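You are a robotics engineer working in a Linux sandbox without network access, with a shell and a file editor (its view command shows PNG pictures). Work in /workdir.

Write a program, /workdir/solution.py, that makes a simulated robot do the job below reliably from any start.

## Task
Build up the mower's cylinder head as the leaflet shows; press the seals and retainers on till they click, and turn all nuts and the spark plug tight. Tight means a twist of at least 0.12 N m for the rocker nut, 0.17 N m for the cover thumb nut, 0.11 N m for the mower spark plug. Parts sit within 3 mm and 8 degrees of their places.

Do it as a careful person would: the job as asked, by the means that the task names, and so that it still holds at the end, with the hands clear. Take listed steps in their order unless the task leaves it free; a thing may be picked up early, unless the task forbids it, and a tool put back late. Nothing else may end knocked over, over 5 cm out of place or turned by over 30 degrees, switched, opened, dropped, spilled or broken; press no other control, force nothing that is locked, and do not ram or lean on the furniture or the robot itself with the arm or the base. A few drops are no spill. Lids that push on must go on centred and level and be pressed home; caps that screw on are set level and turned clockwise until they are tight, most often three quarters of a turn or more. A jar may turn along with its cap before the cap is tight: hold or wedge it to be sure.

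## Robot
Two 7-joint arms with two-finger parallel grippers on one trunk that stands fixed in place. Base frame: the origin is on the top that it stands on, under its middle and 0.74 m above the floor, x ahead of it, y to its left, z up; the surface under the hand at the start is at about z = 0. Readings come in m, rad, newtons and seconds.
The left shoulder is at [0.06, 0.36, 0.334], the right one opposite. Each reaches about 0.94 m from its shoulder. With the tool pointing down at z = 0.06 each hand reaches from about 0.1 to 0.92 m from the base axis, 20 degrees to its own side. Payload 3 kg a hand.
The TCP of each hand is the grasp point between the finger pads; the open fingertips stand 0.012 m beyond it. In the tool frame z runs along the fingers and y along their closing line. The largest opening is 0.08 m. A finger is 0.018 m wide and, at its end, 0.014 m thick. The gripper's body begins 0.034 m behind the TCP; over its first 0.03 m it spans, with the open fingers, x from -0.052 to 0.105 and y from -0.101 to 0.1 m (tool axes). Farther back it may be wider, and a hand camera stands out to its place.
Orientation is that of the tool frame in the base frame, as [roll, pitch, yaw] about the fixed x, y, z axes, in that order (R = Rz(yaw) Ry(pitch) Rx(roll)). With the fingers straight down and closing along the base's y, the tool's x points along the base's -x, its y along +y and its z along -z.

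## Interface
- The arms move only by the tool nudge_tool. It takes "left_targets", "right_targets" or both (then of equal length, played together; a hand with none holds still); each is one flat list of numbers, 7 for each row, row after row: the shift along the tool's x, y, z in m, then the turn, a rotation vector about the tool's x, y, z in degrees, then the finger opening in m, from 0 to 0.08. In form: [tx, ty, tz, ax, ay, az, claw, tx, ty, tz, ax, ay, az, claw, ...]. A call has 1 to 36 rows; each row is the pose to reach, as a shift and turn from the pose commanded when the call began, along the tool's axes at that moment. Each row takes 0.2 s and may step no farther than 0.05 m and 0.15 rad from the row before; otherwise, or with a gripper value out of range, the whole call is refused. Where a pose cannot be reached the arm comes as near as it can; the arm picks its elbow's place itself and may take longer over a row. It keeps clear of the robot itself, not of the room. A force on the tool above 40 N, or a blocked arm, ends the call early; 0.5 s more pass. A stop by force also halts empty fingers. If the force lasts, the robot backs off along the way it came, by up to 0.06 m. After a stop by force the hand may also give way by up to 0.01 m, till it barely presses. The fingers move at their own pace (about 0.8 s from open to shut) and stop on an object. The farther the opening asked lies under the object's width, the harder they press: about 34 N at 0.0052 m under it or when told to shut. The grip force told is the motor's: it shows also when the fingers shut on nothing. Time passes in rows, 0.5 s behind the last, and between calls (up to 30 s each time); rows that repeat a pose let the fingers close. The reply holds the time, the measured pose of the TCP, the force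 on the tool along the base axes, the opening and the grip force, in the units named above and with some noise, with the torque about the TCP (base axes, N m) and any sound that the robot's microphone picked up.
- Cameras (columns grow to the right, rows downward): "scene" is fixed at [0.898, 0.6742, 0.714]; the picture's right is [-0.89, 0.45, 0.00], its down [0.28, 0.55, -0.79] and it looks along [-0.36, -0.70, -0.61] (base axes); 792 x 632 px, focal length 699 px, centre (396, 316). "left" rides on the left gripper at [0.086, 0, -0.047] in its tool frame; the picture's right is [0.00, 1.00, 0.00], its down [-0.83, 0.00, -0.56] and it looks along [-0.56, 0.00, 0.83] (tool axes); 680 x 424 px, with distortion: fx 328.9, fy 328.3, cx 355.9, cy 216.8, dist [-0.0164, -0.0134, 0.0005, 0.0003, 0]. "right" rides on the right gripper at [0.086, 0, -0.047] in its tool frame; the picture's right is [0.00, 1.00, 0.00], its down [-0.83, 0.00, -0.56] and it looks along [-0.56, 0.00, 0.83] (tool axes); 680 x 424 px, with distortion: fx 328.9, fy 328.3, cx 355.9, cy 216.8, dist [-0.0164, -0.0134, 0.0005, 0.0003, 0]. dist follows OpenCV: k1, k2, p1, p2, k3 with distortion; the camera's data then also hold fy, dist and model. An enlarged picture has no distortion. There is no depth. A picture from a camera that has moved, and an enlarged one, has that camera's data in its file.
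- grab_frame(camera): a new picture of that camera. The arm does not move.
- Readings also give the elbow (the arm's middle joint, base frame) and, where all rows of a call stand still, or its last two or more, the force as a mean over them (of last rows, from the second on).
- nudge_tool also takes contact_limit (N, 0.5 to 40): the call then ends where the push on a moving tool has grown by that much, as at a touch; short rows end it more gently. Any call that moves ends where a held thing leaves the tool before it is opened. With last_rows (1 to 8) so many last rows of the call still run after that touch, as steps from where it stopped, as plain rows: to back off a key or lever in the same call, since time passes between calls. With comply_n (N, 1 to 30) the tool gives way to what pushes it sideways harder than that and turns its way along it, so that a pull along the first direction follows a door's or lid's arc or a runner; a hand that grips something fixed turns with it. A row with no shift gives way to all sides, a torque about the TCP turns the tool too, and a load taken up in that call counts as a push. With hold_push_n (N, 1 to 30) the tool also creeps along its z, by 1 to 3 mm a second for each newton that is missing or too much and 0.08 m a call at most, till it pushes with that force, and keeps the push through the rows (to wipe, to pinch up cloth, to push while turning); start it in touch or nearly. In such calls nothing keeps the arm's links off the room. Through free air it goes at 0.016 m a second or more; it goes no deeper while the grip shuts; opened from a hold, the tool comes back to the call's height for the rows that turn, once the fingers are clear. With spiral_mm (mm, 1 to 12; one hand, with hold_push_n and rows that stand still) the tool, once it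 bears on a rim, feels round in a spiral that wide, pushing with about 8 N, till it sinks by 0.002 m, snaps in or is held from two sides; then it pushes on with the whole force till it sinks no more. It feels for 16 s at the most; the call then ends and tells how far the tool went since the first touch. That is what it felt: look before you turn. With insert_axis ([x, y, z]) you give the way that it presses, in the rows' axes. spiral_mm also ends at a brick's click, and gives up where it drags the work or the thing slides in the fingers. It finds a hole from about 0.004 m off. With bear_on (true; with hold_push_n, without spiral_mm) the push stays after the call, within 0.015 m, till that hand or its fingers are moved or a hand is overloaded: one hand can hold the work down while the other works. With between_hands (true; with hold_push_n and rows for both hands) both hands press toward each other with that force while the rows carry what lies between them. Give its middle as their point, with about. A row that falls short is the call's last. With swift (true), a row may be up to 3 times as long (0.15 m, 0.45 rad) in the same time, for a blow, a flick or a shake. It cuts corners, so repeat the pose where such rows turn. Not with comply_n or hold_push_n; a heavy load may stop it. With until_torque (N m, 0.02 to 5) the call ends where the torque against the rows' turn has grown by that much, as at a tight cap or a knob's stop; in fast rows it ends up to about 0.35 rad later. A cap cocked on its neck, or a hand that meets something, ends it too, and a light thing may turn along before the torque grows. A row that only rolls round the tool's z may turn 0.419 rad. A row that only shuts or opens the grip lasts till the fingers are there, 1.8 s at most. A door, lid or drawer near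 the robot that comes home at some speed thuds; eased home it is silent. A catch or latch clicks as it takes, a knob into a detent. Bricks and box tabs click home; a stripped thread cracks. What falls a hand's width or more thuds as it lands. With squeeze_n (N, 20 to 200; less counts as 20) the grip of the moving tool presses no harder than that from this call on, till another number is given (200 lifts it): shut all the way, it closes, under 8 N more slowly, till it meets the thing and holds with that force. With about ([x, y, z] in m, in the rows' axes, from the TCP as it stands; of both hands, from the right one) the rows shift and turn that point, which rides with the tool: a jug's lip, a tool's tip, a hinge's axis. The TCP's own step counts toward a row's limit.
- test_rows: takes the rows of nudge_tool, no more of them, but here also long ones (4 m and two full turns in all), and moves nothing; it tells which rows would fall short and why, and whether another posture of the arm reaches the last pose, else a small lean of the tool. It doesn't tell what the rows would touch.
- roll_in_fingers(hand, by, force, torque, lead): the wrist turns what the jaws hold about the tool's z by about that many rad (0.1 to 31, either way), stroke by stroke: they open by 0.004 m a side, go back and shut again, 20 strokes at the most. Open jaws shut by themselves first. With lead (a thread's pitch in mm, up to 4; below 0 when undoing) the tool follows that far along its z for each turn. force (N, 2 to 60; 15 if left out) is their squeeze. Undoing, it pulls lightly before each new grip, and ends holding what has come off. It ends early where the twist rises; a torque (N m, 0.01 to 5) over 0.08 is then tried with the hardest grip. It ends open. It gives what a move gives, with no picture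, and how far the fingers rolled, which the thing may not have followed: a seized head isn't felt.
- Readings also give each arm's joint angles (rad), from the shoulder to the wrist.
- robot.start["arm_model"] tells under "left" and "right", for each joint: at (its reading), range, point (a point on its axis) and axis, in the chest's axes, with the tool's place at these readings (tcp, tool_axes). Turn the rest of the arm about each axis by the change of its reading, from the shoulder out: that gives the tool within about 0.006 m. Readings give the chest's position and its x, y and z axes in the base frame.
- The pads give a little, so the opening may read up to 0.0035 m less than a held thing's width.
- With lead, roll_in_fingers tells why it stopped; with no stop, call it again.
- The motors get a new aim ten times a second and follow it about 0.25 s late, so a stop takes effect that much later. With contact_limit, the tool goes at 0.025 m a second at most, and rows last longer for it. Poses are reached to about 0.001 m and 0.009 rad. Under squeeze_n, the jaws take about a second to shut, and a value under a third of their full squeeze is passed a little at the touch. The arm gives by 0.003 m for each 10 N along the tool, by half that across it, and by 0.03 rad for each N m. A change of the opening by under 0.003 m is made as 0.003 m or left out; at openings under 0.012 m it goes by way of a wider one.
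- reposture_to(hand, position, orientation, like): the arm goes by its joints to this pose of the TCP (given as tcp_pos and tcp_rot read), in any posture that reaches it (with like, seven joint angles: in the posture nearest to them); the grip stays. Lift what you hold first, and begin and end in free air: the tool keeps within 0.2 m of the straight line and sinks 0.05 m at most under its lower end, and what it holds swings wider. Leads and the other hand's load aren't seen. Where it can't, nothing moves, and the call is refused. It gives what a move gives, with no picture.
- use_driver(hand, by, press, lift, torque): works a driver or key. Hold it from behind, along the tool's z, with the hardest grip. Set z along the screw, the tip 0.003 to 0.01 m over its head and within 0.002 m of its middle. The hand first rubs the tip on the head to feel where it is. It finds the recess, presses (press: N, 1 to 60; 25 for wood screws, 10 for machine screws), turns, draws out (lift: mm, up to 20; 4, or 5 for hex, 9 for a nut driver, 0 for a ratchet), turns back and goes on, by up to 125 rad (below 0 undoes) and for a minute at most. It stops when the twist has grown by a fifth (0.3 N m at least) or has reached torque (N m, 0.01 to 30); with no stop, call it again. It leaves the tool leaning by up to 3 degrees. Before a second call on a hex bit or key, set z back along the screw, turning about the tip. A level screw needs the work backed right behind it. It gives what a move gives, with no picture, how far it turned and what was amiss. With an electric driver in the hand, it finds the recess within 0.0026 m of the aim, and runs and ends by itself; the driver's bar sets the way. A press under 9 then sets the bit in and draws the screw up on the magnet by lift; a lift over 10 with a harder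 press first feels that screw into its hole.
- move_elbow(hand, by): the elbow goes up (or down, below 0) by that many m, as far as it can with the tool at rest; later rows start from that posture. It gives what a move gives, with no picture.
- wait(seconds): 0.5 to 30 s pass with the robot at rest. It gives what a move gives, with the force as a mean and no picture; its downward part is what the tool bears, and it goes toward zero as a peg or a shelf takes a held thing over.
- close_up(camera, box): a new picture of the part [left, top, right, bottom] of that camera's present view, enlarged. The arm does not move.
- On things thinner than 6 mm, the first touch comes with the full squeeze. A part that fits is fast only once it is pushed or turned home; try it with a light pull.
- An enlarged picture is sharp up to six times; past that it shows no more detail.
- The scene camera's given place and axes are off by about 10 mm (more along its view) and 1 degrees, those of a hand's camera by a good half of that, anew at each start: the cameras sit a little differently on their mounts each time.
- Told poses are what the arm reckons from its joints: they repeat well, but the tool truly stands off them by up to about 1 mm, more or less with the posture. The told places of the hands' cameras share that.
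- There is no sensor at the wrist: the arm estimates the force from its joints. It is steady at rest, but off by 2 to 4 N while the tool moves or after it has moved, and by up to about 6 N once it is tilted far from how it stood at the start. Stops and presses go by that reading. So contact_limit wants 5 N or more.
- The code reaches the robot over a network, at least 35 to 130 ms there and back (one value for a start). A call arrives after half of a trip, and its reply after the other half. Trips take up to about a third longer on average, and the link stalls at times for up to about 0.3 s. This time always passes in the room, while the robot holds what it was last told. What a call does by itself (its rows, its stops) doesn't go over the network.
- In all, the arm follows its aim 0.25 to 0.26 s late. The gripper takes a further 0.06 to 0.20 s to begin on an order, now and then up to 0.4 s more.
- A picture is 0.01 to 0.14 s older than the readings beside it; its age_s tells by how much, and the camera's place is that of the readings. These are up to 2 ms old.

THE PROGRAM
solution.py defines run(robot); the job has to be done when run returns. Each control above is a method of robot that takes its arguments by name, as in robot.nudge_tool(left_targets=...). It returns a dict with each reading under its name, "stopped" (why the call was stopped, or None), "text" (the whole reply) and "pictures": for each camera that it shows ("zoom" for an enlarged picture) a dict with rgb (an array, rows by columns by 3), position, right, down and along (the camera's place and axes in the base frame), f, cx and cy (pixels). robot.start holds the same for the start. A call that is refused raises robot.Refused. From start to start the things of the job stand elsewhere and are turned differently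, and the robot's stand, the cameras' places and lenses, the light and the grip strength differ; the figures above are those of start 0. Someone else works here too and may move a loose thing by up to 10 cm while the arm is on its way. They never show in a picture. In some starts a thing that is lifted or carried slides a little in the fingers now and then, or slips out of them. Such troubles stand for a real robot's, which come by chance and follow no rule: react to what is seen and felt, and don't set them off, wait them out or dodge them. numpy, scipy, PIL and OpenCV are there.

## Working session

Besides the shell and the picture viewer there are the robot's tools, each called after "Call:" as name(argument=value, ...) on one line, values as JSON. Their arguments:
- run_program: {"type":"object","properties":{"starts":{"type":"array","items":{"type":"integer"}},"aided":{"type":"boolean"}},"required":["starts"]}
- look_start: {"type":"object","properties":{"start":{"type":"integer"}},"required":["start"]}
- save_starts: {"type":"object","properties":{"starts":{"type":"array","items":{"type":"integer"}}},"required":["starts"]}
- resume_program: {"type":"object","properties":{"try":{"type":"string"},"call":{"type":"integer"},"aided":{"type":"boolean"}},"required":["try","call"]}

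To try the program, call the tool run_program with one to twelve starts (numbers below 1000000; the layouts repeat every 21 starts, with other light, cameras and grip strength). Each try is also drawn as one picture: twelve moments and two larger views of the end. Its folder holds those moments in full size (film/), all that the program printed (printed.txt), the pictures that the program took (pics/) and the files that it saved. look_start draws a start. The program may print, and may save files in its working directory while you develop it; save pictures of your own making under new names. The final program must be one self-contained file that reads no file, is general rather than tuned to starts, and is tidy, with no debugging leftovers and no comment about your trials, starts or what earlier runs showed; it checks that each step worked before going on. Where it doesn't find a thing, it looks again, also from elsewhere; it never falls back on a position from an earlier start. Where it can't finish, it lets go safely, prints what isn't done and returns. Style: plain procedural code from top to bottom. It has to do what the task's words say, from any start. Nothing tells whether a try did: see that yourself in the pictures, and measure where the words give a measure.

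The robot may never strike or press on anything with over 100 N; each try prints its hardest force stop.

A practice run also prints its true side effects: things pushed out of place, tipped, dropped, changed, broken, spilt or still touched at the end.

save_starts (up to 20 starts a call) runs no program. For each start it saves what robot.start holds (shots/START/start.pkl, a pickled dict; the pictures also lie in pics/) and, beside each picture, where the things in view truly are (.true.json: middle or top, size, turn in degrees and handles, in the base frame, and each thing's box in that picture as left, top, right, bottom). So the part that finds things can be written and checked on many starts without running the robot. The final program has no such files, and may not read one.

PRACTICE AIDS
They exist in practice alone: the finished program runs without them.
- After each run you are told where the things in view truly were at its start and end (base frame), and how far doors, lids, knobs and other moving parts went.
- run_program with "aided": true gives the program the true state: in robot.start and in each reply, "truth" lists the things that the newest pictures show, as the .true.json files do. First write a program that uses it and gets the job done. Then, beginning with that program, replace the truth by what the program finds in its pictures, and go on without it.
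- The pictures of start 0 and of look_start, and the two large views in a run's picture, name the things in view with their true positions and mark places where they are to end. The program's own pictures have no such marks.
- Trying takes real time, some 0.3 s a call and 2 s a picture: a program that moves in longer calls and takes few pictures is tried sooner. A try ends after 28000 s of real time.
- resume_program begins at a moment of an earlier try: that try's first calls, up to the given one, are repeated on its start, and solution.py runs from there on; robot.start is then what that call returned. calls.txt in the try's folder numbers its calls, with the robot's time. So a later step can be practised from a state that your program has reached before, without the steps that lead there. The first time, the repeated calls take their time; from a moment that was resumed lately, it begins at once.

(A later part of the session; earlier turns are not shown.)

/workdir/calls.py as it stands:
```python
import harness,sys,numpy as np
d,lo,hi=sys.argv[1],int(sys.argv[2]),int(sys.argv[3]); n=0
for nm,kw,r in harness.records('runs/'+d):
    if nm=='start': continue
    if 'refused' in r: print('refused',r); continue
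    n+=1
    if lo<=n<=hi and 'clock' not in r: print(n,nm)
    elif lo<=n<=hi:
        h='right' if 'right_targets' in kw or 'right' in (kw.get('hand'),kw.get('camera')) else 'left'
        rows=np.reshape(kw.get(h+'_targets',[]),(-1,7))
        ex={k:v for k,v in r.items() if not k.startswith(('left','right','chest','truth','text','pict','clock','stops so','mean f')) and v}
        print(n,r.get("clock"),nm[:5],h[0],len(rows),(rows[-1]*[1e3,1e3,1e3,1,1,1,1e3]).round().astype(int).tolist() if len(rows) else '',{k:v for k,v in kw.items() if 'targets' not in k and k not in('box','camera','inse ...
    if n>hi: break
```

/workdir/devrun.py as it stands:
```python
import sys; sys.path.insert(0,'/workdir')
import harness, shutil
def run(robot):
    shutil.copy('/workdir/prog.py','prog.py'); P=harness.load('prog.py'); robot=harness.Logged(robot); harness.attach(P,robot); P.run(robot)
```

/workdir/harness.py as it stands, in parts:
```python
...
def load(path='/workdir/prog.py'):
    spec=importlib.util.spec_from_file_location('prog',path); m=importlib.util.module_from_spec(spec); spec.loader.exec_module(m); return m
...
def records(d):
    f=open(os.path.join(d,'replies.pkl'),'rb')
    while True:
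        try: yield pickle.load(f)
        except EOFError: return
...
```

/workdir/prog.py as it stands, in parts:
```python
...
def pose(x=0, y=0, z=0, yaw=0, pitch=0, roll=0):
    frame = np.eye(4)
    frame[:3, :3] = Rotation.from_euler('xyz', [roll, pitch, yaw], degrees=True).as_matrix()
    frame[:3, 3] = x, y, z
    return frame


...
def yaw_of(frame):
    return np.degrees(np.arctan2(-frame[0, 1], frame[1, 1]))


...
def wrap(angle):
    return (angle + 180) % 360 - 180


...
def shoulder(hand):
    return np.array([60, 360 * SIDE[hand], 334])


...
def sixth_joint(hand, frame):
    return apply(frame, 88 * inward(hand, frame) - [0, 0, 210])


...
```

```bash
cd /workdir; python3 calls.py 030_start37 372 441 -q | cut -c1-220
```

```text
372 595.8 nudge l 10 [104, 63, 79, -10, -27, 39, 80]  -> [445.1, 323.4, 224.0] [180, 0, 140] F [-0.6, 0.2, -1.7] w 79.9 [0.735, -0.394, -0.674, 2.71, -0.353, 0.775, -0.342] 
373 close_up
374 598.9 nudge l 12 [-77, 98, 1, 0, 0, 80, 80]  -> [567.0, 349.6, 223.3] [-180, 0, 60] F [-1.2, -0.6, -0.1] w 79.9 [1.021, 0.056, -1.002, 2.339, 0.07, 0.775, -2.124] 
375 close_up
376 603.4 nudge l 16 [-97, 3, 159, 0, 0, -80, 30]  -> [521.2, 263.7, 64.2] [-180, 0, 140] F [0.0, 0.2, 0.8] w 29.7 [0.923, 0.422, -0.623, 2.447, 0.637, 0.419, -0.946] 
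377 close_up
378 604.4 nudge l 1 [0, 0, 22, 0, 0, 0, 30]  -> [521.6, 263.5, 42.2] [-180, 0, 140] F [-0.7, 1.6, -0.5] w 29.7 [0.86, 0.48, -0.546, 2.424, 0.707, 0.382, -0.997] 
379 606.2 nudge l 6 [0, 0, 28, 0, 0, 0, 30] {'contact_limit': 8} -> [521.5, 263.1, 14.5] [-180, 0, 140] F [-0.5, 0.8, -0.7] w 29.7 [0.808, 0.559, -0.475, 2.388, 0.803, 0.346, -1.077] 
380 607.3 nudge l 1 [0, 0, 0, 0, 0, 0, 0]  -> [521.4, 263.1, 14.5] [-180, 0, 140] F [-0.6, 0.8, -0.8] w 16.8 [0.808, 0.559, -0.475, 2.388, 0.803, 0.346, -1.077] 
381 608.5 nudge l 3 [0, 0, -45, 0, 0, 0, 0]  -> [521.1, 263.7, 59.8] [-180, 0, 140] F [-0.2, -0.5, -1.0] w 16.8 [0.911, 0.435, -0.609, 2.442, 0.653, 0.412, -0.965] 
382 close_up
383 612.0 nudge l 13 [-111, -296, -113, 0, 0, -40, 0]  -> [415.8, -33.3, 174.1] [-180, 0, 180] F [0.2, 0.0, -1.4] w 16.8 [1.511, 0.236, -0.675, 2.279, 0.239, 0.695, 0.66] 
384 close_up
385 613.3 nudge l 2 [1, 0, 11, 0, 0, 0, 0]  -> [415.3, -32.7, 163.6] [180, 0, -180] F [-0.4, -0.1, -0.9] w 16.8 [1.51, 0.258, -0.667, 2.286, 0.25, 0.663, 0.672] 
386 614.3 nudge l 2 [0, -1, 0, 0, 0, 0, 0]  -> [414.6, -34.0, 164.0] [-180, 0, -180] F [-0.1, -0.3, -1.3] w 16.8 [1.501, 0.26, -0.658, 2.279, 0.264, 0.675, 0.651] 
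387 615.5 nudge l 2 [0, 0, 7, 0, 0, 0, 0] {'contact_limit': 6} -> [414.9, -33.8, 159.2] [-180, 0, -180] F [0.0, -0.4, -0.8] w 16.8 [1.494, 0.271, -0.651, 2.281, 0.274, 0.665, 0.644] {'stopped': "stopped in row 2 (left ha
388 617.1 nudge l 5 [0, 0, 0, 0, 0, 35, 0]  -> [414.9, -33.8, 159.1] [180, 0, 145] F [1.2, 2.1, -0.2] w 16.8 [1.388, 0.251, -0.545, 2.283, 0.209, 0.658, 0.084] 
389 618.3 nudge l 3 [0, 0, -4, 0, 0, 0, 0]  -> [414.9, -33.8, 159.1] [180, 0, 145] F [4.3, -1.3, -10.1] w 16.8 [1.386, 0.251, -0.543, 2.283, 0.208, 0.66, 0.082] 
390 619.0 nudge l 1 [0, 0, 4, 0, 0, 0, 0]  -> [414.9, -33.8, 159.1] [180, 0, 145] F [1.2, 2.1, -0.1] w 16.8 [1.386, 0.251, -0.541, 2.283, 0.208, 0.658, 0.08] 
391 620.5 nudge l 1 [0, 0, 0, 0, 0, 0, 25]  -> [414.6, -34.2, 159.1] [180, 0, 145] F [-0.6, -0.8, -0.5] w 24.8 [1.386, 0.251, -0.541, 2.283, 0.208, 0.658, 0.082] 
392 623.3 nudge l 11 [0, 1, 1, 0, 0, -77, 25]  -> [414.8, -33.5, 158.0] [180, 0, -138] F [0.1, 0.0, -0.7] w 24.8 [1.578, 0.291, -0.733, 2.281, 0.321, 0.668, 1.346] 
393 629.7 nudge l 26 [0, 0, 0, 0, 0, 0, 25]  -> [414.4, -33.8, 158.0] [-180, 0, -138] F [-1.4, -0.3, -1.3] w 24.8 [1.607, 0.298, -0.761, 2.283, 0.333, 0.667, 1.346] 
394 635.9 nudge l 26 [0, 0, 0, 0, 0, 0, 25]  -> [415.0, -33.5, 158.0] [-180, 0, -137] F [0.1, -0.7, -1.8] w 24.4 [1.6, 0.297, -0.754, 2.285, 0.335, 0.665, 1.344] 
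395 636.9 nudge l 2 [0, 0, 0, 0, 0, 1, 25]  -> [413.8, -33.0, 158.1] [180, 0, -139] F [0.5, -0.8, -1.9] w 24.4 [1.602, 0.295, -0.754, 2.286, 0.319, 0.665, 1.335] 
396 637.9 nudge l 2 [0, -1, 0, 0, 0, -1, 25]  -> [414.6, -34.3, 157.7] [-180, 0, -138] F [0.7, -0.6, -2.6] w 24.4 [1.597, 0.297, -0.75, 2.283, 0.335, 0.665, 1.339] 
397 644.1 nudge l 26 [0, 0, 0, 0, 0, 0, 25]  -> [415.2, -34.2, 157.8] [180, 0, -138] F [-0.4, -0.2, -0.8] w 24.8 [1.588, 0.297, -0.744, 2.279, 0.33, 0.668, 1.34] 
398 650.5 nudge l 26 [0, 0, 0, 0, 0, 0, 25]  -> [414.9, -33.9, 157.8] [180, 0, -137] F [-0.7, 2.9, -0.4] w 25.1 [1.583, 0.293, -0.737, 2.283, 0.326, 0.665, 1.349] 
399 651.5 nudge l 2 [0, 0, 0, 0, 0, 1, 25]  -> [414.9, -33.9, 157.8] [-180, 0, -138] F [-0.1, 2.7, -0.4] w 25.1 [1.58, 0.291, -0.733, 2.283, 0.325, 0.663, 1.335] 
400 657.7 nudge l 26 [0, 0, 0, 0, 0, 0, 25]  -> [414.9, -33.7, 157.9] [-180, 0, -138] F [-1.5, 0.5, -3.1] w 24.8 [1.592, 0.295, -0.747, 2.285, 0.326, 0.661, 1.337] 
401 664.0 nudge l 26 [0, 0, 0, 0, 0, 0, 25]  -> [414.3, -33.8, 157.9] [180, 0, -138] F [-1.4, 0.3, -1.5] w 24.8 [1.583, 0.293, -0.737, 2.279, 0.323, 0.67, 1.344] 
402 670.2 nudge l 26 [0, 0, 0, 0, 0, 0, 25]  -> [414.4, -34.1, 157.6] [-180, 0, -138] F [-0.6, 0.1, -1.4] w 25.1 [1.576, 0.291, -0.728, 2.283, 0.316, 0.661, 1.347] 
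403 676.4 nudge l 26 [0, 0, 0, 0, 0, 0, 25]  -> [415.2, -33.8, 157.9] [180, 0, -138] F [-0.8, 1.2, -0.8] w 24.8 [1.574, 0.291, -0.728, 2.281, 0.318, 0.665, 1.347] 
404 682.5 nudge l 26 [0, 0, 0, 0, 0, 0, 25]  -> [415.2, -33.8, 157.9] [180, 0, -138] F [0.1, 0.9, -0.8] w 24.8 [1.564, 0.288, -0.717, 2.283, 0.307, 0.661, 1.353] 
405 688.7 nudge l 26 [0, 0, 0, 0, 0, 0, 25]  -> [414.7, -33.6, 157.5] [-180, 0, -138] F [-0.9, 0.1, -1.4] w 24.8 [1.557, 0.286, -0.71, 2.285, 0.307, 0.66, 1.354] 
406 694.7 nudge l 26 [0, 0, 0, 0, 0, 0, 25]  -> [414.4, -33.9, 157.6] [-180, 0, -138] F [-0.4, 0.7, -1.1] w 24.4 [1.564, 0.288, -0.716, 2.285, 0.309, 0.661, 1.358] 
407 698.3 nudge l 15 [0, 0, 0, 0, 0, 105, 25]  -> [414.7, -33.4, 158.2] [-180, 0, 116] F [-1.0, 0.3, -1.9] w 24.4 [1.283, 0.237, -0.44, 2.29, 0.166, 0.646, -0.389] 
408 699.3 nudge l 2 [0, 0, 0, 0, 0, -1, 25]  -> [414.6, -33.4, 158.1] [-180, 0, 117] F [-1.2, 0.4, -1.9] w 24.4 [1.285, 0.237, -0.442, 2.29, 0.166, 0.646, -0.382] 
409 700.3 nudge l 1 [0, 0, 0, 0, 0, 0, 0]  -> [414.5, -33.4, 158.1] [180, 0, 117] F [-1.7, 0.5, -1.4] w 16.5 [1.283, 0.237, -0.442, 2.29, 0.166, 0.646, -0.38] 
410 701.1 nudge l 6 [0, 0, 0, 0, 0, 60, 0] {'until_torque': 0.12} -> [414.5, -33.4, 158.1] [-180, 0, 116] F [-2.2, 0.1, -2.5] w 16.5 [1.274, 0.236, -0.433, 2.29, 0.164, 0.646, -0.389] {'stopped': 'stopped in row 2 (left 
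411 702.1 nudge l 1 [0, 0, 0, 0, 0, 0, 25]  -> [414.5, -33.4, 158.1] [-180, 0, 116] F [-1.8, 0.0, -2.6] w 24.8 [1.274, 0.236, -0.433, 2.29, 0.164, 0.646, -0.389] 
412 705.7 nudge l 15 [0, 0, 0, 0, 0, -106, 25]  -> [414.8, -33.6, 157.9] [-180, 0, -138] F [-1.8, 0.8, -2.5] w 24.8 [1.517, 0.274, -0.672, 2.288, 0.281, 0.653, 1.375] 
413 711.7 nudge l 26 [0, 0, 0, 0, 0, 0, 25]  -> [415.1, -33.8, 157.4] [180, 0, -137] F [0.4, 0.0, -0.9] w 24.4 [1.527, 0.281, -0.681, 2.285, 0.286, 0.656, 1.381] 
414 712.7 nudge l 2 [0, 0, -55, 0, 0, 0, 25]  -> [414.7, -33.7, 213.1] [-180, 0, -138] F [-0.5, 0.4, -0.3] w 24.4 [1.562, 0.145, -0.73, 2.265, 0.136, 0.771, 1.475] 
415 close_up
416 716.1 nudge l 12 [-124, 178, -31, -10, 27, 41, 80]  -> [388.1, 182.0, 244.8] [-180, -28, -180] F [0.1, -0.1, -1.7] w 79.9 [1.426, -0.251, -1.0, 2.429, 0.014, 1.292, 0.482] 
417 grab_frame
418 close_up
419 717.9 nudge l 2 [1, 0, 1, 0, 0, 0, 80]  -> [386.8, 181.7, 243.4] [-180, -28, -180] F [0.1, 0.4, -1.6] w 79.9 [1.424, -0.251, -0.998, 2.433, 0.014, 1.288, 0.483] 
420 close_up
421 723.1 nudge l 20 [-4, 89, 20, -29, -17, 117, 80]  -> [380.7, 270.3, 224.4] [180, 0, 59] F [-0.6, 1.5, -0.2] w 79.9 [1.286, -0.953, -1.086, 2.806, -0.927, 1.134, -1.141] 
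422 close_up
423 726.2 nudge l 12 [-76, 98, 0, 0, 0, 79, 80]  -> [427.6, 155.5, 224.1] [-180, 0, -20] F [-1.3, 2.8, -0.4] w 79.9 [1.888, -0.956, -1.339, 2.532, -1.026, 1.196, -2.241] 
424 close_up
425 730.0 nudge l 8 [-97, 4, 159, 0, 0, -20, 30]  -> [333.9, 184.1, 64.6] [180, 0, 0] F [-0.4, 0.8, -1.6] w 29.7 [1.888, -1.26, -1.78, 2.796, -1.656, 1.204, -1.613] 
426 close_up
427 730.9 nudge l 1 [1, -1, 22, 0, 0, 0, 30]  -> [335.7, 185.0, 42.2] [180, 0, 0] F [-0.9, 0.1, -0.9] w 29.7 [1.929, -1.262, -1.861, 2.768, -1.723, 1.175, -1.606] 
428 732.7 nudge l 6 [0, 0, 28, 0, 0, 0, 30] {'contact_limit': 8} -> [335.6, 185.6, 14.7] [180, 0, 0] F [-2.3, -1.3, 0.4] w 29.7 [1.972, -1.286, -1.955, 2.737, -1.81, 1.157, -1.583] 
429 733.7 nudge l 2 [0, 1, 0, 0, 0, 0, 30]  -> [335.0, 184.7, 14.6] [180, 0, 0] F [-2.9, -1.5, 0.3] w 29.7 [1.974, -1.288, -1.955, 2.737, -1.81, 1.157, -1.571] 
430 734.9 nudge l 1 [0, 0, 0, 0, 0, 0, 0]  -> [335.2, 184.4, 13.9] [-180, 0, 0] F [-2.7, -1.6, 0.0] w 17.2 [1.981, -1.286, -1.955, 2.735, -1.813, 1.162, -1.564] 
431 736.0 nudge l 3 [0, 0, -45, 0, 0, 0, 0]  -> [334.6, 184.8, 58.7] [-180, 0, 0] F [-1.1, 1.7, -1.5] w 17.2 [1.904, -1.257, -1.798, 2.787, -1.674, 1.204, -1.599] 
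432 close_up
433 742.1 nudge l 26 [78, 247, -129, 2, 0, -164, 0]  -> [415.0, -61.4, 187.2] [-179, -1, 164] F [-1.8, 0.6, -0.4] w 17.2 [2.747, -0.803, -1.778, 2.129, -0.913, 1.052, 1.185] 
434 743.5 nudge l 4 [-7, -23, 16, 0, 0, -16, 0]  -> [414.4, -85.6, 171.5] [180, -1, -180] F [0.1, 0.9, -0.5] w 17.2 [2.855, -0.843, -1.845, 2.065, -0.953, 1.054, 1.508] 
435 close_up
436 744.8 nudge l 2 [-1, 0, 10, 0, 0, 0, 0]  -> [415.1, -86.6, 162.3] [-180, -2, -180] F [-0.7, 0.9, 0.5] w 17.2 [2.857, -0.892, -1.845, 2.056, -0.99, 1.068, 1.52] 
437 745.8 nudge l 2 [0, 1, 1, 0, 0, 0, 0]  -> [414.7, -85.7, 161.3] [-180, -1, -180] F [-1.5, 0.4, -0.4] w 17.2 [2.857, -0.887, -1.847, 2.061, -0.995, 1.066, 1.52] 
438 746.9 nudge l 2 [0, 0, 6, 0, 0, 0, 0] {'contact_limit': 6} -> [415.1, -85.9, 158.6] [-180, -1, 180] F [-0.5, 1.2, 0.5] w 17.2 [2.861, -0.894, -1.852, 2.059, -1.002, 1.065, 1.522] {'stopped': "stopped in row 2 (left h
439 748.5 nudge l 5 [0, 0, 0, -1, 0, 35, 0]  -> [415.0, -86.0, 158.5] [-180, -1, 145] F [2.2, -1.6, -0.3] w 17.2 [2.847, -0.963, -1.81, 2.046, -1.068, 1.133, 0.944] 
440 749.7 nudge l 3 [0, 0, -4, 0, 0, 0, 0]  -> [415.0, -86.0, 158.6] [-180, -1, 145] F [3.5, -5.1, -9.8] w 17.2 [2.848, -0.963, -1.808, 2.046, -1.068, 1.134, 0.946] 
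441 750.4 nudge l 1 [0, 0, 4, 0, 0, 0, 0]  -> [415.0, -86.0, 158.6] [-180, -1, 145] F [3.0, -2.6, -1.0] w 17.2 [2.843, -0.977, -1.801, 2.046, -1.08, 1.145, 0.951] 
```

```bash
cd /workdir; cat calls.py; ls runs | tail -30; ls runs/030_start37 | head -20; cat swiv.py
```

```text
import harness,sys,numpy as np
d,lo,hi=sys.argv[1],int(sys.argv[2]),int(sys.argv[3]); n=0
for nm,kw,r in harness.records('runs/'+d):
    if nm=='start': continue
    if 'refused' in r: print('refused',r); continue
    n+=1
    if lo<=n<=hi and 'clock' not in r: print(n,nm)
    elif lo<=n<=hi:
        h='right' if 'right_targets' in kw or 'right' in (kw.get('hand'),kw.get('camera')) else 'left'
        rows=np.reshape(kw.get(h+'_targets',[]),(-1,7))
        ex={k:v for k,v in r.items() if not k.startswith(('left','right','chest','truth','text','pict','clock','stops so','mean f')) and v}
        print(n,r.get("clock"),nm[:5],h[0],len(rows),(rows[-1]*[1e3,1e3,1e3,1,1,1,1e3]).round().astype(int).tolist() if len(rows) else '',{k:v for k,v in kw.items() if 'targets' not in k and k not in('box','camera','insert_axis')} or '','->',(np.array(r[h+'_tcp_pos'])*1000).round(1).tolist(),np.degrees(r[h+'_tcp_rot']).round().astype(int).tolist(),'F',r[h+'_ft_force'],'w',round(r[h+'_gripper_width']*1000,1),r[h+'_joint angles'] if '-q' in sys.argv else '',str(ex)[:200] if ex else '')
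    if n>hi: break
024_start8
025_start10
025_start11
025_start12
025_start13
026_start0
027_start14
027_start16
027_start17
027_start19
028_start18
028_start26
028_start34
028_start85
029_start21
029_start23
029_start24
029_start31
029_start33
029_start35
029_start36
029_start40
030_start25
030_start27
030_start28
030_start29
030_start30
030_start32
030_start37
030_start38
__pycache__
calls.txt
film
film.png
fits.pkl
log.txt
pics
printed.txt
prog.py
replies.pkl
solution.py
import harness,sys,numpy as np
from numpy.linalg import inv,norm
P=harness.load()
for d in sys.argv[1:]:
    n=0; o={'left':[],'right':[]}
    for nm,kw,r in harness.records('runs/'+d):
        if nm=='start' or 'refused' in r: continue
        n+=1
        if nm!='nudge_tool': continue
        h='left' if 'left_targets' in kw else 'right'
        T=P.pose(*np.multiply(r[h+'_tcp_pos'],1000),*np.degrees(r[h+'_tcp_rot'])[::-1]); el=np.array(r[h+'_elbow'])*1000-P.shoulder(h)
        a=P.apply(T,[0,0,-210])-P.shoulder(h); a/=norm(a); side=np.cross([0,0,1],a); side/=norm(side); up=np.cross(a,side)
        o[h].append((n,round(np.degrees(np.arctan2(el@side,el@up))),round(el[2]+334)))
    for h in o:
        A=np.array(o[h]); k=max(1,len(A)//22); print(d,h,'low',A[:,2].min(),' '.join('%d:%d'%tuple(max(A[i:i+k],key=lambda x:abs(x[1]))[:2]) for i in range(0,len(A),k)))
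```

```bash
cd /workdir; cat > t30.py <<'E'
import harness,sys,numpy as np
from numpy.linalg import inv,norm
P=harness.load()
for d in sys.argv[1:]:
    n=0; rows=[]; rng=None
    for nm,kw,r in harness.records('runs/'+d):
        if nm=='start':
            am=r['arm_model']; 
            rng={h:np.array([j['range'] for j in (am[h]['joints'] if isinstance(am[h],dict) else am[h])]) for h in ('left','right')}
            continue
        if 'refused' in r: continue
        n+=1
        if nm not in('nudge_tool',): continue
        h='left' if 'left_targets' in kw else 'right'
        T=P.pose(*np.multiply(r[h+'_tcp_pos'],1000),*np.degrees(r[h+'_tcp_rot'])[::-1]); el=np.array(r[h+'_elbow'])*1000-P.shoulder(h)
        side=np.cross(P.sixth_joint(h,T)-P.shoulder(h),[0,0,1]); off=el@side/norm(side)
        q=np.array(r[h+'_joint angles']); m=np.minimum(q-rng[h][:,0],rng[h][:,1]-q)
        rows.append((n,h,round(off),m.argmin()+1,round(m.min(),2),T[:3,3].round().astype(int).tolist()))
    bad=[x for x in rows if x[4]<0.12]
    groups=[]
    for x in bad:
        if groups and x[0]-groups[-1][-1][0]<6: groups[-1].append(x)
        else: groups.append([x])
    print(d,'max off',max(abs(x[2]) for x in rows),' | '.join('%d-%d %s j%d %.2f off %d %s'%(g[0][0],g[-1][0],g[0][1][0],g[0][3],min(x[4] for x in g),g[0][2],g[0][5]) for g in groups))
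print(rng)
E
python3 t30.py $(ls runs | grep -E '^0(27|28|29|30)') 2>&1 | cut -c1-420
```

```text
Traceback (most recent call last):
  File "/workdir/t30.py", line 9, in <module>
    rng={h:np.array([j['range'] for j in (am[h]['joints'] if isinstance(am[h],dict) else am[h])]) for h in ('left','right')}
                                          ~~~~~^^^^^^^^^^
KeyError: 'joints'
```

```bash
cd /workdir; python3 -c "
import harness
for nm,kw,r in harness.records('runs/030_start37'):
    print(r['arm_model']['left']); break
" | cut -c1-1500
```

```text
{'at': [0.37525, 0.25953, 0.02932, 1.7188, -0.00855, 1.16361, 0.40649], 'range': [[-2.86234, 2.86234], [-1.72788, 1.72788], [-2.86234, 2.86234], [0.10472, 3.03687], [-2.86234, 2.86234], [-0.57596, 3.12414], [-3.64774, 2.07694]], 'point': [[0.06, 0.36, 0.0], [0.06, 0.36, 0.0], [0.1355, 0.3303, 0.3054], [0.2087, 0.2988, 0.2843], [0.5628, 0.147, 0.2078], [0.5628, 0.147, 0.2078], [0.6436, 0.1122, 0.1008]], 'axis': [[0.0, 0.0, -1.0], [0.3665, 0.9304, 0.0], [-0.2388, 0.0941, -0.9665], [0.3927, 0.9196, -0.0075], [-0.8432, 0.3633, 0.3963], [0.3958, 0.9183, 0.0003], [0.0003, -0.0005, 1.0]], 'slides': [False, False, False, False, False, False, False], 'tcp': [0.6436, 0.1123, 0.0008], 'tool_axes': [[-1.0, 0.0005, 0.0003], [0.0005, 1.0, 0.0005], [-0.0003, 0.0005, -1.0]]}
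```

```bash
cd /workdir; sed -i "s/rng={h:np.array(\[j\['range'\].*$/rng={h:np.array(am[h]['range']) for h in ('left','right')}/" t30.py; python3 t30.py $(ls runs | grep -E '^0(27|28|29|30)') 2>&1 | cut -c1-520
```

```text
027_start14 max off 220 117-122 l j4 0.07 off 25 [332, 338, 147] | 134-141 l j4 0.02 off 17 [334, 335, 147] | 178-178 l j4 0.10 off 29 [347, 243, 231] | 330-330 l j4 0.09 off 0 [325, 391, 126] | 336-336 l j4 0.10 off 0 [325, 391, 122] | 366-369 l j4 0.01 off -184 [324, 397, 123]
027_start16 max off 246 179-179 l j4 0.09 off -50 [367, 358, 225] | 185-185 l j4 0.10 off -37 [371, 360, 226]
027_start17 max off 229 251-251 r j1 0.00 off 112 [631, -92, 242] | 632-637 r j4 0.05 off 2 [372, -368, 78] | 651-657 r j4 0.05 off 4 [371, -367, 78]
027_start19 max off 277 124-124 r j4 0.11 off 17 [372, -310, 222] | 183-183 r j4 0.11 off 28 [375, -350, 224] | 314-319 l j7 0.00 off -100 [549, 336, 67] | 741-741 r j4 0.11 off -5 [374, -329, 228] | 803-809 r j4 0.05 off 17 [350, -251, 79]
028_start18 max off 202 235-240 l j4 0.02 off -127 [244, 257, 146] | 254-261 l j4 0.04 off -112 [254, 218, 145] | 450-450 r j4 0.11 off 18 [367, -414, 234] | 604-610 l j4 0.02 off 57 [228, 311, 126]
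028_start26 max off 183 248-253 l j4 0.08 off -130 [295, 325, 146] | 267-272 l j4 0.09 off -105 [309, 286, 146] | 602-607 l j4 0.05 off 47 [273, 375, 125]
028_start34 max off 102 246-252 l j4 0.05 off -2 [374, 301, 145] | 265-270 l j4 0.03 off 6 [355, 264, 146]
028_start85 max off 106 222-228 l j4 0.08 off 31 [386, 328, 145]
029_start21 max off 163 230-236 l j4 0.10 off -7 [390, 323, 145] | 318-318 l j4 0.11 off 16 [354, 252, 233] | 325-325 l j4 0.11 off 2 [355, 254, 234] | 422-427 r j4 0.08 off 2 [364, -326, 79]
029_start23 max off 148 274-279 l j4 0.02 off -120 [250, 287, 146] | 457-464 r j4 0.05 off -2 [367, -318, 79] | 600-607 l j4 0.06 off 17 [271, 335, 125]
029_start24 max off 208 224-226 l j4 0.11 off -101 [371, 320, 96] | 239-244 l j4 0.10 off -140 [364, 280, 145] | 427-427 r j4 0.09 off 31 [370, -354, 220] | 450-450 r j4 0.10 off 68 [372, -356, 220]
029_start31 max off 196 241-248 l j4 0.08 off 82 [280, 369, 146] | 262-267 l j4 0.05 off 94 [276, 329, 147] | 563-570 l j4 0.07 off 3 [282, 423, 125]
029_start33 max off 214 234-240 l j4 0.03 off 93 [342, 292, 146] | 253-258 l j4 0.08 off 137 [319, 257, 146]
029_start35 max off 178 265-270 l j4 0.08 off -128 [335, 297, 145] | 410-416 r j4 0.07 off 0 [370, -283, 79]
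029_start36 max off 137 234-240 l j4 0.03 off 20 [298, 424, 145] | 253-259 l j4 0.05 off 25 [316, 387, 146] | 526-526 r j4 0.09 off 7 [355, -258, 220] | 682-688 l j4 0.06 off -5 [271, 472, 126]
029_start40 max off 93 466-466 r j4 0.09 off 13 [367, -342, 231]
030_start25 max off 97 
030_start27 max off 184 283-288 l j4 0.06 off -34 [356, 321, 145] | 301-306 l j4 0.05 off -28 [336, 284, 146]
030_start28 max off 204 215-221 l j4 0.10 off -157 [344, 395, 146] | 234-240 l j4 0.10 off -115 [322, 360, 146] | 387-394 r j4 0.04 off -4 [364, -308, 80]
030_start29 max off 71 
030_start30 max off 114 388-393 r j4 0.09 off 0 [334, -267, 78]
030_start32 max off 162 254-263 l j4 0.05 off -52 [358, 271, 146] | 271-276 l j4 0.07 off -54 [360, 271, 146] | 289-295 l j4 0.10 off -40 [367, 233, 146]
030_start37 max off 320 434-488 l j1 -0.01 off -201 [414, -86, 172]
030_start38 max off 120 396-403 r j4 0.05 off 3 [372, -369, 80]
{'left': array([[-2.86234,  2.86234],
       [-1.72788,  1.72788],
       [-2.86234,  2.86234],
       [ 0.10472,  3.03687],
       [-2.86234,  2.86234],
       [-0.57596,  3.12414],
       [-3.64774,  2.07694]]), 'right': array([[-2.86234,  2.86234],
       [-1.72788,  1.72788],
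       [-2.86234,  2.86234],
       [ 0.10472,  3.03687],
       [-2.86234,  2.86234],
       [-0.57596,  3.12414],
       [-3.64774,  2.07694]])}
```

```bash
cd /workdir; cat > t31.py <<'E'
import harness,sys,re,numpy as np
from numpy.linalg import inv,norm
P=harness.load()
for d in sys.argv[1:]:
    n=0; R={}
    dev=[]
    last={}
    for nm,kw,r in harness.records('runs/'+d):
        if nm=='start' or 'refused' in r: continue
        n+=1
        if nm=='move_elbow':
            h=kw['hand']; dev.append(round(norm(np.array(r[h+'_tcp_pos'])-last[h])*1000,1))
        if 'left_tcp_pos' in r or 'right_tcp_pos' in r:
            for h in ('left','right'):
                if h+'_tcp_pos' in r: last[h]=np.array(r[h+'_tcp_pos'])
        if nm!='nudge_tool': continue
        h='left' if 'left_targets' in kw else 'right'
        T=P.pose(*np.multiply(r[h+'_tcp_pos'],1000),*np.degrees(r[h+'_tcp_rot'])[::-1]); el=np.array(r[h+'_elbow'])*1000-P.shoulder(h)
        side=np.cross(P.sixth_joint(h,T)-P.shoulder(h),[0,0,1]); R[n]=(round(el@side/norm(side)),round(r[h+'_joint angles'][0],1))
    out=[]
    for l in open('runs/%s/log.txt'%d):
        m=re.match(r'\s*(\d+)\s+\S*\s*hover',l)
        if m:
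            k=int(m.group(1))
            while k not in R: k-=1
            out.append('%d/%.1f'%R[k])
    print(d,' '.join(out),dev)
E
grep -m3 hover runs/030_start37/log.txt; python3 t31.py $(ls runs | grep -E '^0(27|28|29|30)') 2>&1 | cut -c1-520
```

```text
 111    235   359 hover [-0.1 -0.2 -0.1] [-0.1 -0.0 13.6]
 146    279   419 hover [-0.4 -0.6 0.1] [-0.3 0.0 14.3]
 176    322   479 hover [0.1 0.5 -0.5] [-3.1 0.8 28.2]
027_start14  [np.float64(0.4), np.float64(0.3)]
027_start16  [np.float64(0.6), np.float64(0.7), np.float64(0.2), np.float64(0.6), np.float64(0.5), np.float64(0.2), np.float64(0.4)]
027_start17  [np.float64(0.5), np.float64(0.5), np.float64(0.6), np.float64(0.7), np.float64(0.5), np.float64(0.1)]
027_start19  [np.float64(0.6), np.float64(0.4), np.float64(0.9), np.float64(0.7), np.float64(0.2), np.float64(0.8), np.float64(0.5)]
028_start18  [np.float64(1.0), np.float64(0.2), np.float64(0.3), np.float64(0.3), np.float64(0.2), np.float64(0.2), np.float64(0.5)]
028_start26  [np.float64(0.5), np.float64(0.4), np.float64(0.3), np.float64(0.4), np.float64(0.2), np.float64(1.0), np.float64(0.2), np.float64(0.6)]
028_start34  [np.float64(0.2)]
028_start85  [np.float64(0.6), np.float64(0.7), np.float64(0.6)]
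029_start21  [np.float64(0.2)]
029_start23  [np.float64(0.5), np.float64(0.5), np.float64(0.8), np.float64(0.6), np.float64(0.4)]
029_start24  [np.float64(0.8), np.float64(0.5), np.float64(0.9), np.float64(0.3)]
029_start31  [np.float64(0.6), np.float64(0.7), np.float64(0.4)]
029_start33  [np.float64(0.3), np.float64(0.3), np.float64(0.6), np.float64(0.2), np.float64(0.1), np.float64(0.4), np.float64(1.2)]
029_start35  [np.float64(0.7), np.float64(0.4), np.float64(0.5), np.float64(0.5)]
029_start36  [np.float64(0.4)]
029_start40  [np.float64(0.5)]
030_start25  [np.float64(0.6)]
030_start27  [np.float64(0.2), np.float64(0.2), np.float64(0.7)]
030_start28  [np.float64(1.1), np.float64(0.9), np.float64(1.3), np.float64(0.9), np.float64(0.5), np.float64(0.4), np.float64(0.4)]
030_start29  [np.float64(0.4)]
030_start30  [np.float64(0.5)]
030_start32  [np.float64(0.8), np.float64(0.4), np.float64(0.3), np.float64(0.9), np.float64(0.4), np.float64(0.4), np.float64(0.6), np.float64(0.3), np.float64(0.4), np.float64(0.4), np.float64(0.6), np.float64(0.4), np.float64(0.2), np.float64(0.4), np.float64(0.5), np.float64(0.5), np.float64(0.5)]
030_start37  [np.float64(1.5)]
030_start38  [np.float64(0.4)]
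```

```bash
cd /workdir; sed -i "s/m=re.match(r'.*hover',l)/m=re.match(r'\\\\s*(\\\\d+)\\\\s+\\\\d+\\\\s+\\\\d+ hover',l)/; s/,dev)$/)/" t31.py; grep -n "re.match" t31.py; python3 t31.py $(ls runs | grep -E '^0(27|28|29|30)') 2>&1 | cut -c1-520
```

```text
22:        m=re.match(r'\s*(\d+)\s+\d+\s+\d+ hover',l)
027_start14 
027_start16 
027_start17 
027_start19 
028_start18 -5/0.2 -22/0.3 4/0.1 -20/0.1 -10/-0.2 -51/-0.2 -96/-0.6 110/-1.8 92/-1.6 201/-0.9 99/-1.1 148/-0.9 113/-1.1 33/0.5 7/0.5 15/0.4 -24/-0.6 -74/0.0
028_start26 -4/0.2 -22/0.3 4/0.1 -19/0.2 -8/-0.0 -35/0.1 -154/-0.7 56/-1.7 80/-1.7 125/-1.0 128/-1.1 131/-1.0 -70/-0.3 56/0.3 13/0.3 29/0.2 -43/-0.8 -77/0.0
028_start34 -29/0.4 -35/0.6 -24/0.4 -37/0.5 -33/0.4 -41/0.5 -30/0.5 -28/0.4 -36/0.5 -26/0.4 -34/0.5 -28/0.4 -27/0.6 21/0.4 -23/0.2 1/0.1 -18/0.5 -20/0.5
028_start85 -4/0.2 -18/0.3 4/0.2 -16/0.2 -6/-0.0 -33/0.1 -28/-0.1 -21/-0.3 -78/-0.3 -31/-0.6 -30/0.1 -5/0.3 -5/0.6 18/0.6 6/0.5 12/0.5 -3/0.2 -30/0.3
029_start21 -29/0.5 -35/0.6 -23/0.4 -37/0.5 -29/0.4 -37/0.5 -24/0.6 -29/0.4 -43/0.4 -34/0.4 -44/0.4 -8/0.7 15/1.1 8/0.5 -19/0.3 2/0.1 -18/0.5 -14/0.5
029_start23 -4/0.3 -21/0.3 6/0.0 -18/0.2 -8/-0.0 -31/0.1 -127/-0.6 81/-1.8 91/-1.9 122/-1.0 108/-1.1 -15/-0.2 -24/0.2 58/0.3 16/0.1 36/0.1 -2/0.3 -28/0.3
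029_start24 -5/0.2 -27/0.2 5/0.1 -20/0.1 -9/-0.1 -41/-0.0 -163/-0.7 19/-1.7 41/-1.6 -94/-0.8 69/-1.3 -21/-0.3 -37/0.0 -37/1.1 5/0.6 9/0.5 -5/0.2 -30/0.3
029_start31 -6/0.1 -24/0.2 7/-0.0 -25/-0.0 -13/-0.3 -64/-0.3 -46/-0.3 -95/-0.4 -83/-0.1 -15/-0.2 -55/-0.2 -37/-0.6 -61/-0.2 48/0.4 9/0.3 24/0.2 -8/-0.2 -31/0.3
029_start33 -29/0.4 -36/0.6 -26/0.4 -39/0.5 -34/0.4 -46/0.5 -119/-0.1 -106/-0.2 130/-1.4 148/-1.1 103/-1.4 91/-1.3 134/-1.2 27/0.3 -20/0.3 0/0.2 -95/-0.3 -89/0.1
029_start35 -4/0.3 -19/0.3 4/0.2 -21/0.1 -8/-0.0 -24/0.2 -87/-0.5 55/-1.8 55/-1.7 178/-0.9 119/-1.1 113/-1.0 -73/-0.3 39/0.4 9/0.3 22/0.3 -13/-0.3 -94/-0.1
029_start36 28/-0.0 13/-0.0 50/-0.2 61/-0.4 98/-0.6 88/-0.7 11/0.0 -6/-0.0 -14/0.1 16/0.1 6/0.2 11/0.2 4/0.3 19/0.8 8/0.9 8/0.8 -2/0.4 -21/0.2
029_start40 -19/0.6 -25/0.7 -19/0.5 -18/0.7 -18/0.6 -28/0.6 -3/0.8 -6/0.7 -12/0.7 -14/0.6 -22/0.6 -22/0.5 -19/0.7 10/0.5 -3/0.7 1/0.7 -13/0.5 -9/0.6
030_start25 -25/0.5 -31/0.6 -22/0.5 -33/0.5 -21/0.5 -30/0.6 -20/0.6 -20/0.5 -27/0.6 -23/0.5 -31/0.6 -20/0.5 -17/0.7 24/0.3 -23/0.2 -1/-0.0 -11/0.6 -6/0.6
030_start27 -27/0.5 -35/0.6 -24/0.4 -34/0.6 17/1.1 45/1.4 -2/0.8 5/0.8 7/0.9 1/0.8 1/0.9 5/1.0 29/1.3 15/0.5 -17/0.3 2/0.3 -26/0.3 -30/0.4
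030_start28 -6/0.1 -25/0.2 5/-0.0 -23/0.0 -11/-0.2 -57/-0.2 -93/-0.6 47/-1.6 66/-1.8 164/-0.9 132/-1.1 159/-0.9 147/-1.0 32/0.5 10/0.4 28/0.2 -56/-0.8 -109/-0.1
030_start29 -23/0.5 -30/0.6 -21/0.5 -29/0.6 -24/0.5 -33/0.6 -25/0.5 -28/0.4 -44/0.4 -41/0.3 -52/0.4 -42/0.2 -36/0.5 14/0.5 -18/0.3 1/0.1 -29/0.3 -32/0.4
030_start30 -27/0.5 -33/0.6 -22/0.5 -33/0.5 -28/0.4 -36/0.6 -88/-0.0 -73/-0.0 -104/0.0 -45/0.2 -60/0.3 -46/0.2 -43/0.5 12/0.4 -15/0.4 0/0.2 -26/0.3 -28/0.4
030_start32 -32/0.4 -9/0.8 -3/0.8 -2/0.9 4/1.0 4/1.0 6/0.9 11/1.0 12/1.0 0/0.9
030_start37 24/1.3 49/1.5 26/1.3 31/1.3 26/1.3 37/1.3 40/1.3 32/1.3 36/1.2 27/1.1 21/1.2 31/1.2 49/1.5 -208/2.9 28/0.3 -28/0.1 2/0.0 -10/0.6 0/0.6
030_start38 -24/0.5 -34/0.6 -24/0.4 -34/0.5 -31/0.4 -40/0.5 -99/-0.1 -74/-0.1 -112/-0.0 -57/0.1 -72/0.2 -63/0.1 -67/0.3 6/0.5 -15/0.4 0/0.3 -33/0.2 -31/0.4
```

```bash
cd /workdir; awk '$1>=386 && $1<=490' runs/030_start37/log.txt | grep -E "stroke|resists|pull|DONE|!" | cut -c1-200; cat runs/030_start37/printed.txt | tail -20 | cut -c1-600; grep -n "def spin" -A14 devrun.py dev.py | head -40
```

```text
 389    618   984 pull 0.00 [4.30 -1.30 -10.10]
 393    630  1003 stroke 10 170/144
 394    636  1012 stroke 9 -95/143
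 397    644  1027 stroke 8 -8/142
 398    650  1037 stroke 7 88/142
 400    658  1049 stroke 6 -179/141
 401    664  1062 stroke 5 -84/140
 402    670  1073 stroke 4 13/139
 403    676  1084 stroke 3 165/139
 404    682  1095 stroke 2 54/139
 405    689  1105 stroke 1 52/139
 406    695  1114 stroke 0 51/139
 410    701  1123   ! nudge_tool None stopped in row 2 (left hand): the torque grew by the amount asked; the commanded pose is now the measured one
 411    702  1124 resists True 50/139
 413    712  1138 stroke 0 49/139
 415    713  1140 DONE rocker nut [([415, -34, 146], 49.0, 0, [139, 154])]
 440    750  1204 pull 0.10 [3.50 -5.10 -9.80]
 445    762  1223 stroke 10 17/144
 448    770  1234 stroke 9 140/143
 451    778  1245 stroke 8 -36/143
 454    786  1259 stroke 7 172/142
 457    794  1271 stroke 6 106/142
 460    801  1283 stroke 5 35/142
 463    809  1296 stroke 4 -37/142
 466    817  1310 stroke 3 -108/142
 469    820  1317   ! nudge_tool None stopped in row 5 (left hand): the force on the tool passed its limit at 48 N (the readings are from after the stop); the commanded pose is now the measured one
 470    822  1319 stroke 3 -161/141
 473    832  1334 stroke 2 -7/141
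 476    840  1349 stroke 1 174/140
 479    847  1365 stroke 0 26/140
 483    854  1375   ! nudge_tool None stopped in row 4 (left hand): the torque grew by the amount asked; the commanded pose is now the measured one
 484    855  1376 resists True 3/140
 487    866  1394 stroke 0 91/139
 489    867  1397 DONE rocker nut [([415, -34, 146], 49.0, 0, [139, 154]), ([415, -86, 147], 91.0, 0, [139, 154])]
Setback in fitting the seal: stopped in row 10 (left hand): the held thing left the tool.
The cylinder head is built up.
```

```bash
cd /workdir; cat > t32.py <<'E'
import harness,sys,re,numpy as np
from numpy.linalg import inv,norm
P=harness.load()
for d in sys.argv[1:]:
    n=0; last={}; out=[]; res=[]
    log={}
    for l in open('runs/%s/log.txt'%d):
        m=re.match(r'\s*(\d+)\s+\d+\s+\d+ (resists|stroke) (\S+) (\S+)',l)
        if m: log[int(m.group(1))]=m.group(4)
    prev=None
    for nm,kw,r in harness.records('runs/'+d):
        if nm=='start' or 'refused' in r: continue
        n+=1
        if nm!='nudge_tool': continue
        h='left' if 'left_targets' in kw else 'right'
        T=P.pose(*np.multiply(r[h+'_tcp_pos'],1000),*np.degrees(r[h+'_tcp_rot'])[::-1])
        if 'until_torque' in kw:
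            m=re.search(r'row (\d+)',r['stopped'] or '')
            before=max((k for k in log if k<n),default=None)
            after=min((k for k in log if k>n+1),default=None)
            out.append('%s r%s %.0f [%s>%s>%s]'%(kw['until_torque'],m.group(1) if m else '-',P.wrap(P.yaw_of(last[h])-P.yaw_of(T)),log.get(before),log.get(n+1),log.get(after)))
        last[h]=T
    print(d,' | '.join(out))
E
python3 t32.py $(ls runs | grep -E '^0(28|29|30)') 2>&1 | cut -c1-520
```

```text
028_start18 0.12 r2 0 [166/139>166/139>165/139] | 0.12 r2 3 [176/139>176/139>176/139] | 0.17 r2 5 [38/93>38/93>35/93] | 0.17 r- 60 [46/93>46/93>46/93] | 0.17 r2 -0 [46/93>46/93>46/93]
028_start26 0.12 r3 7 [82/139>83/139>81/139] | 0.12 r2 2 [-171/139>-170/139>-171/139] | 0.17 r- 60 [44/93>45/93>47/93] | 0.17 r2 3 [45/93>47/93>44/93] | 0.17 r2 5 [->->-]
028_start34 0.12 r2 6 [-142/139>-142/139>-143/139] | 0.12 r2 0 [161/139>161/139>160/139] | 0.17 r2 3 [->->-] | 0.17 r2 5 [52/93>54/93>54/93]
028_start85 0.12 r2 2 [-117/139>-117/139>-119/139] | 0.12 r2 0 [-158/139>-158/139>-158/139] | 0.17 r2 4 [-52/93>-51/93>-55/93] | 0.17 r2 4 [31/93>32/93>32/93]
029_start21 0.12 r2 2 [169/139>170/139>168/139] | 0.12 r2 1 [-162/139>-162/139>-163/139] | 0.17 r2 5 [67/93>68/93>68/93] | 0.17 r2 0 [45/93>45/93>45/93]
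029_start23 0.12 r2 1 [19/139>19/139>18/139] | 0.12 r2 4 [-136/139>-136/139>-136/139] | 0.17 r2 2 [->->-] | 0.17 r2 2 [74/93>74/93>74/93]
029_start24 0.12 r3 8 [74/139>79/139>76/139] | 0.12 r2 2 [-153/139>-153/139>-154/139] | 0.17 r2 4 [68/93>68/93>66/93] | 0.17 r2 1 [25/93>25/93>25/93]
029_start31 0.12 r2 1 [175/139>175/139>173/139] | 0.12 r2 2 [-156/139>-156/139>-157/139] | 0.17 r4 28 [->->-] | 0.17 r6 43 [93/93>92/93>92/93]
029_start33 0.12 r2 0 [85/139>85/139>83/139] | 0.12 r2 1 [-139/139>-139/139>-140/139] | 0.17 r- 60 [38/93>37/93>38/93] | 0.17 r2 3 [37/93>38/93>36/93] | 0.17 r2 4 [60/93>60/93>59/93]
029_start35 0.12 r2 0 [131/139>131/139>130/139] | 0.12 r2 3 [47/139>47/139>46/139] | 0.17 r2 3 [21/93>21/93>20/93] | 0.17 r2 0 [->->-]
029_start36 0.12 r2 3 [60/139>61/139>60/139] | 0.12 r- 60 [-149/139>-150/139>-150/139] | 0.12 r2 1 [-150/139>-150/139>-150/139] | 0.17 r3 17 [30/93>30/93>29/93] | 0.17 r2 3 [29/93>34/93>31/93]
029_start40 0.12 r2 0 [-158/139>-158/139>-158/139] | 0.12 r2 1 [-158/139>-158/139>-158/139] | 0.17 r- 60 [41/93>40/93>41/93] | 0.17 r4 28 [40/93>41/93>39/93] | 0.17 r2 12 [121/93>121/93>121/93]
030_start25 0.12 r2 3 [-138/139>-138/139>-139/139] | 0.12 r2 0 [-131/139>-131/139>-131/139] | 0.17 r2 1 [->->-] | 0.17 r2 3 [84/93>84/93>83/93]
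030_start27 0.12 r2 1 [85/139>85/139>83/139] | 0.12 r2 6 [144/139>144/139>142/139] | 0.17 r- 60 [72/93>72/93>74/93] | 0.17 r2 3 [72/93>74/93>73/93] | 0.17 r2 5 [78/93>78/93>78/93]
030_start28 0.12 r2 6 [-168/139>-169/139>-169/139] | 0.12 r2 1 [-163/139>-163/139>-165/139] | 0.17 r3 24 [->->-] | 0.17 r3 24 [69/93>69/93>68/93]
030_start29 0.12 r2 0 [158/139>158/139>156/139] | 0.12 r2 4 [146/139>146/139>146/139] | 0.17 r- 60 [52/93>52/93>52/93] | 0.17 r3 7 [52/93>52/93>52/93] | 0.17 r2 1 [->->-]
030_start30 0.12 r2 1 [-133/139>-133/139>-134/139] | 0.12 r4 23 [-159/139>-159/139>-160/139] | 0.17 r3 10 [->->-] | 0.17 r2 5 [122/93>122/93>122/93]
030_start32 
030_start37 0.12 r2 0 [51/139>50/139>49/139] | 0.12 r4 23 [26/140>3/140>91/139] | 0.17 r2 2 [->->-] | 0.17 r3 14 [146/93>146/93>146/93]
030_start38 0.12 r2 3 [-153/139>-153/139>-154/139] | 0.12 r2 11 [-115/139>-115/139>-115/139] | 0.17 r2 4 [85/93>84/93>81/93] | 0.17 r3 7 [->->-]
```

```bash
cd /workdir; cat > t33.py <<'E'
import harness,sys,re,numpy as np
from numpy.linalg import inv,norm
P=harness.load()
for d in sys.argv[1:]:
    n=0; last={}; out=[]; cur=None
    for nm,kw,r in harness.records('runs/'+d):
        if nm=='start' or 'refused' in r: continue
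        n+=1
        if nm!='nudge_tool':
            if cur: out.append(cur); cur=None
            continue
        h='left' if 'left_targets' in kw else 'right'
        rows=np.reshape(kw[h+'_targets'],(-1,7))
        T=P.pose(*np.multiply(r[h+'_tcp_pos'],1000),*np.degrees(r[h+'_tcp_rot'])[::-1])
        if len(rows)>=8 and abs(rows[:,:3]).max()==0 and rows[0,6]==0 and rows[-1,6]>0:
            cur=cur or []
            cur.append([*last[h][:3,3],P.yaw_of(last[h]),min(r[h+'_joint angles'][6]+3.648,2.077-r[h+'_joint angles'][6]),norm(r[h+'_ft_force'])])
        last[h]=T
    s=[]
    for c in out:
        c=np.array(c); m=np.median(c,0)
        s.append('%.1f/%.0f/%.2f'%(norm(c[:,:3]-m[:3],axis=1).max(),abs(P.wrap(c[:,3]-c[0,3])).max(),c[:,4].min()))
    print(d,'  '.join(s))
E
python3 t33.py $(ls runs | grep -E '^0(28|29|30)') 2>&1 | cut -c1-520
```

```text
028_start18 0.7/1/1.06  0.6/1/1.06  1.2/1/2.29  0.9/1/2.33  1.4/1/1.09
028_start26 1.0/1/1.00  0.8/1/0.29  1.1/0/2.33  1.0/1/2.29  1.3/0/1.07
028_start34 0.7/1/0.43  0.9/1/0.44  0.9/1/2.01  1.4/0/2.18  1.7/1/1.11
028_start85 1.3/1/0.47  0.8/1/0.47  1.1/0/2.24  0.5/1/2.41  0.7/0/1.26
029_start21 1.5/0/0.47  0.7/1/0.57  1.0/1/2.01  1.2/1/2.19  0.9/0/1.13
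029_start23 1.2/0/0.44  1.1/0/0.42  1.1/1/2.34  1.1/1/2.39  1.1/0/1.25
029_start24 0.9/1/0.41  1.3/1/0.38  1.2/1/2.25  0.8/0/2.40  1.0/1/1.25
029_start31 1.1/1/0.39  1.6/1/0.31  1.2/0/2.31  1.2/0/2.39  1.0/0/1.25
029_start33 0.8/0/1.13  1.0/0/1.14  1.2/1/2.02  1.2/1/1.96  0.9/1/0.75
029_start35 0.7/1/0.91  1.6/0/0.27  1.0/1/2.31  0.8/1/2.34  0.9/0/1.01
029_start36 1.1/1/0.53  0.8/0/0.50  1.1/1/2.40  1.3/0/2.65  1.0/1/1.41
029_start40 0.6/0/0.44  0.6/1/0.45  1.0/1/2.01  1.4/1/2.19  0.9/1/1.14
030_start25 1.1/0/0.44  1.1/1/0.46  1.0/1/2.02  0.8/1/2.21  1.4/0/1.15
030_start27 0.9/0/0.53  0.9/1/0.61  0.9/0/2.00  0.9/1/2.17  1.4/0/1.07
030_start28 1.0/1/1.09  0.8/0/1.07  1.2/0/2.32  0.8/1/2.28  1.4/0/0.92
030_start29 0.8/1/0.39  0.6/0/0.41  1.3/0/2.01  0.8/1/2.16  1.1/1/1.06
030_start30 1.0/0/0.36  0.8/1/0.38  0.9/1/2.02  1.0/0/2.17  1.3/0/1.08
030_start32 
030_start37 0.6/0/0.70  5.8/3/-0.01  0.9/1/2.02  1.0/1/2.23  1.3/0/1.17
030_start38 0.9/0/0.31  1.1/0/0.31  1.1/1/2.02  0.9/1/2.15  1.0/0/1.06
```

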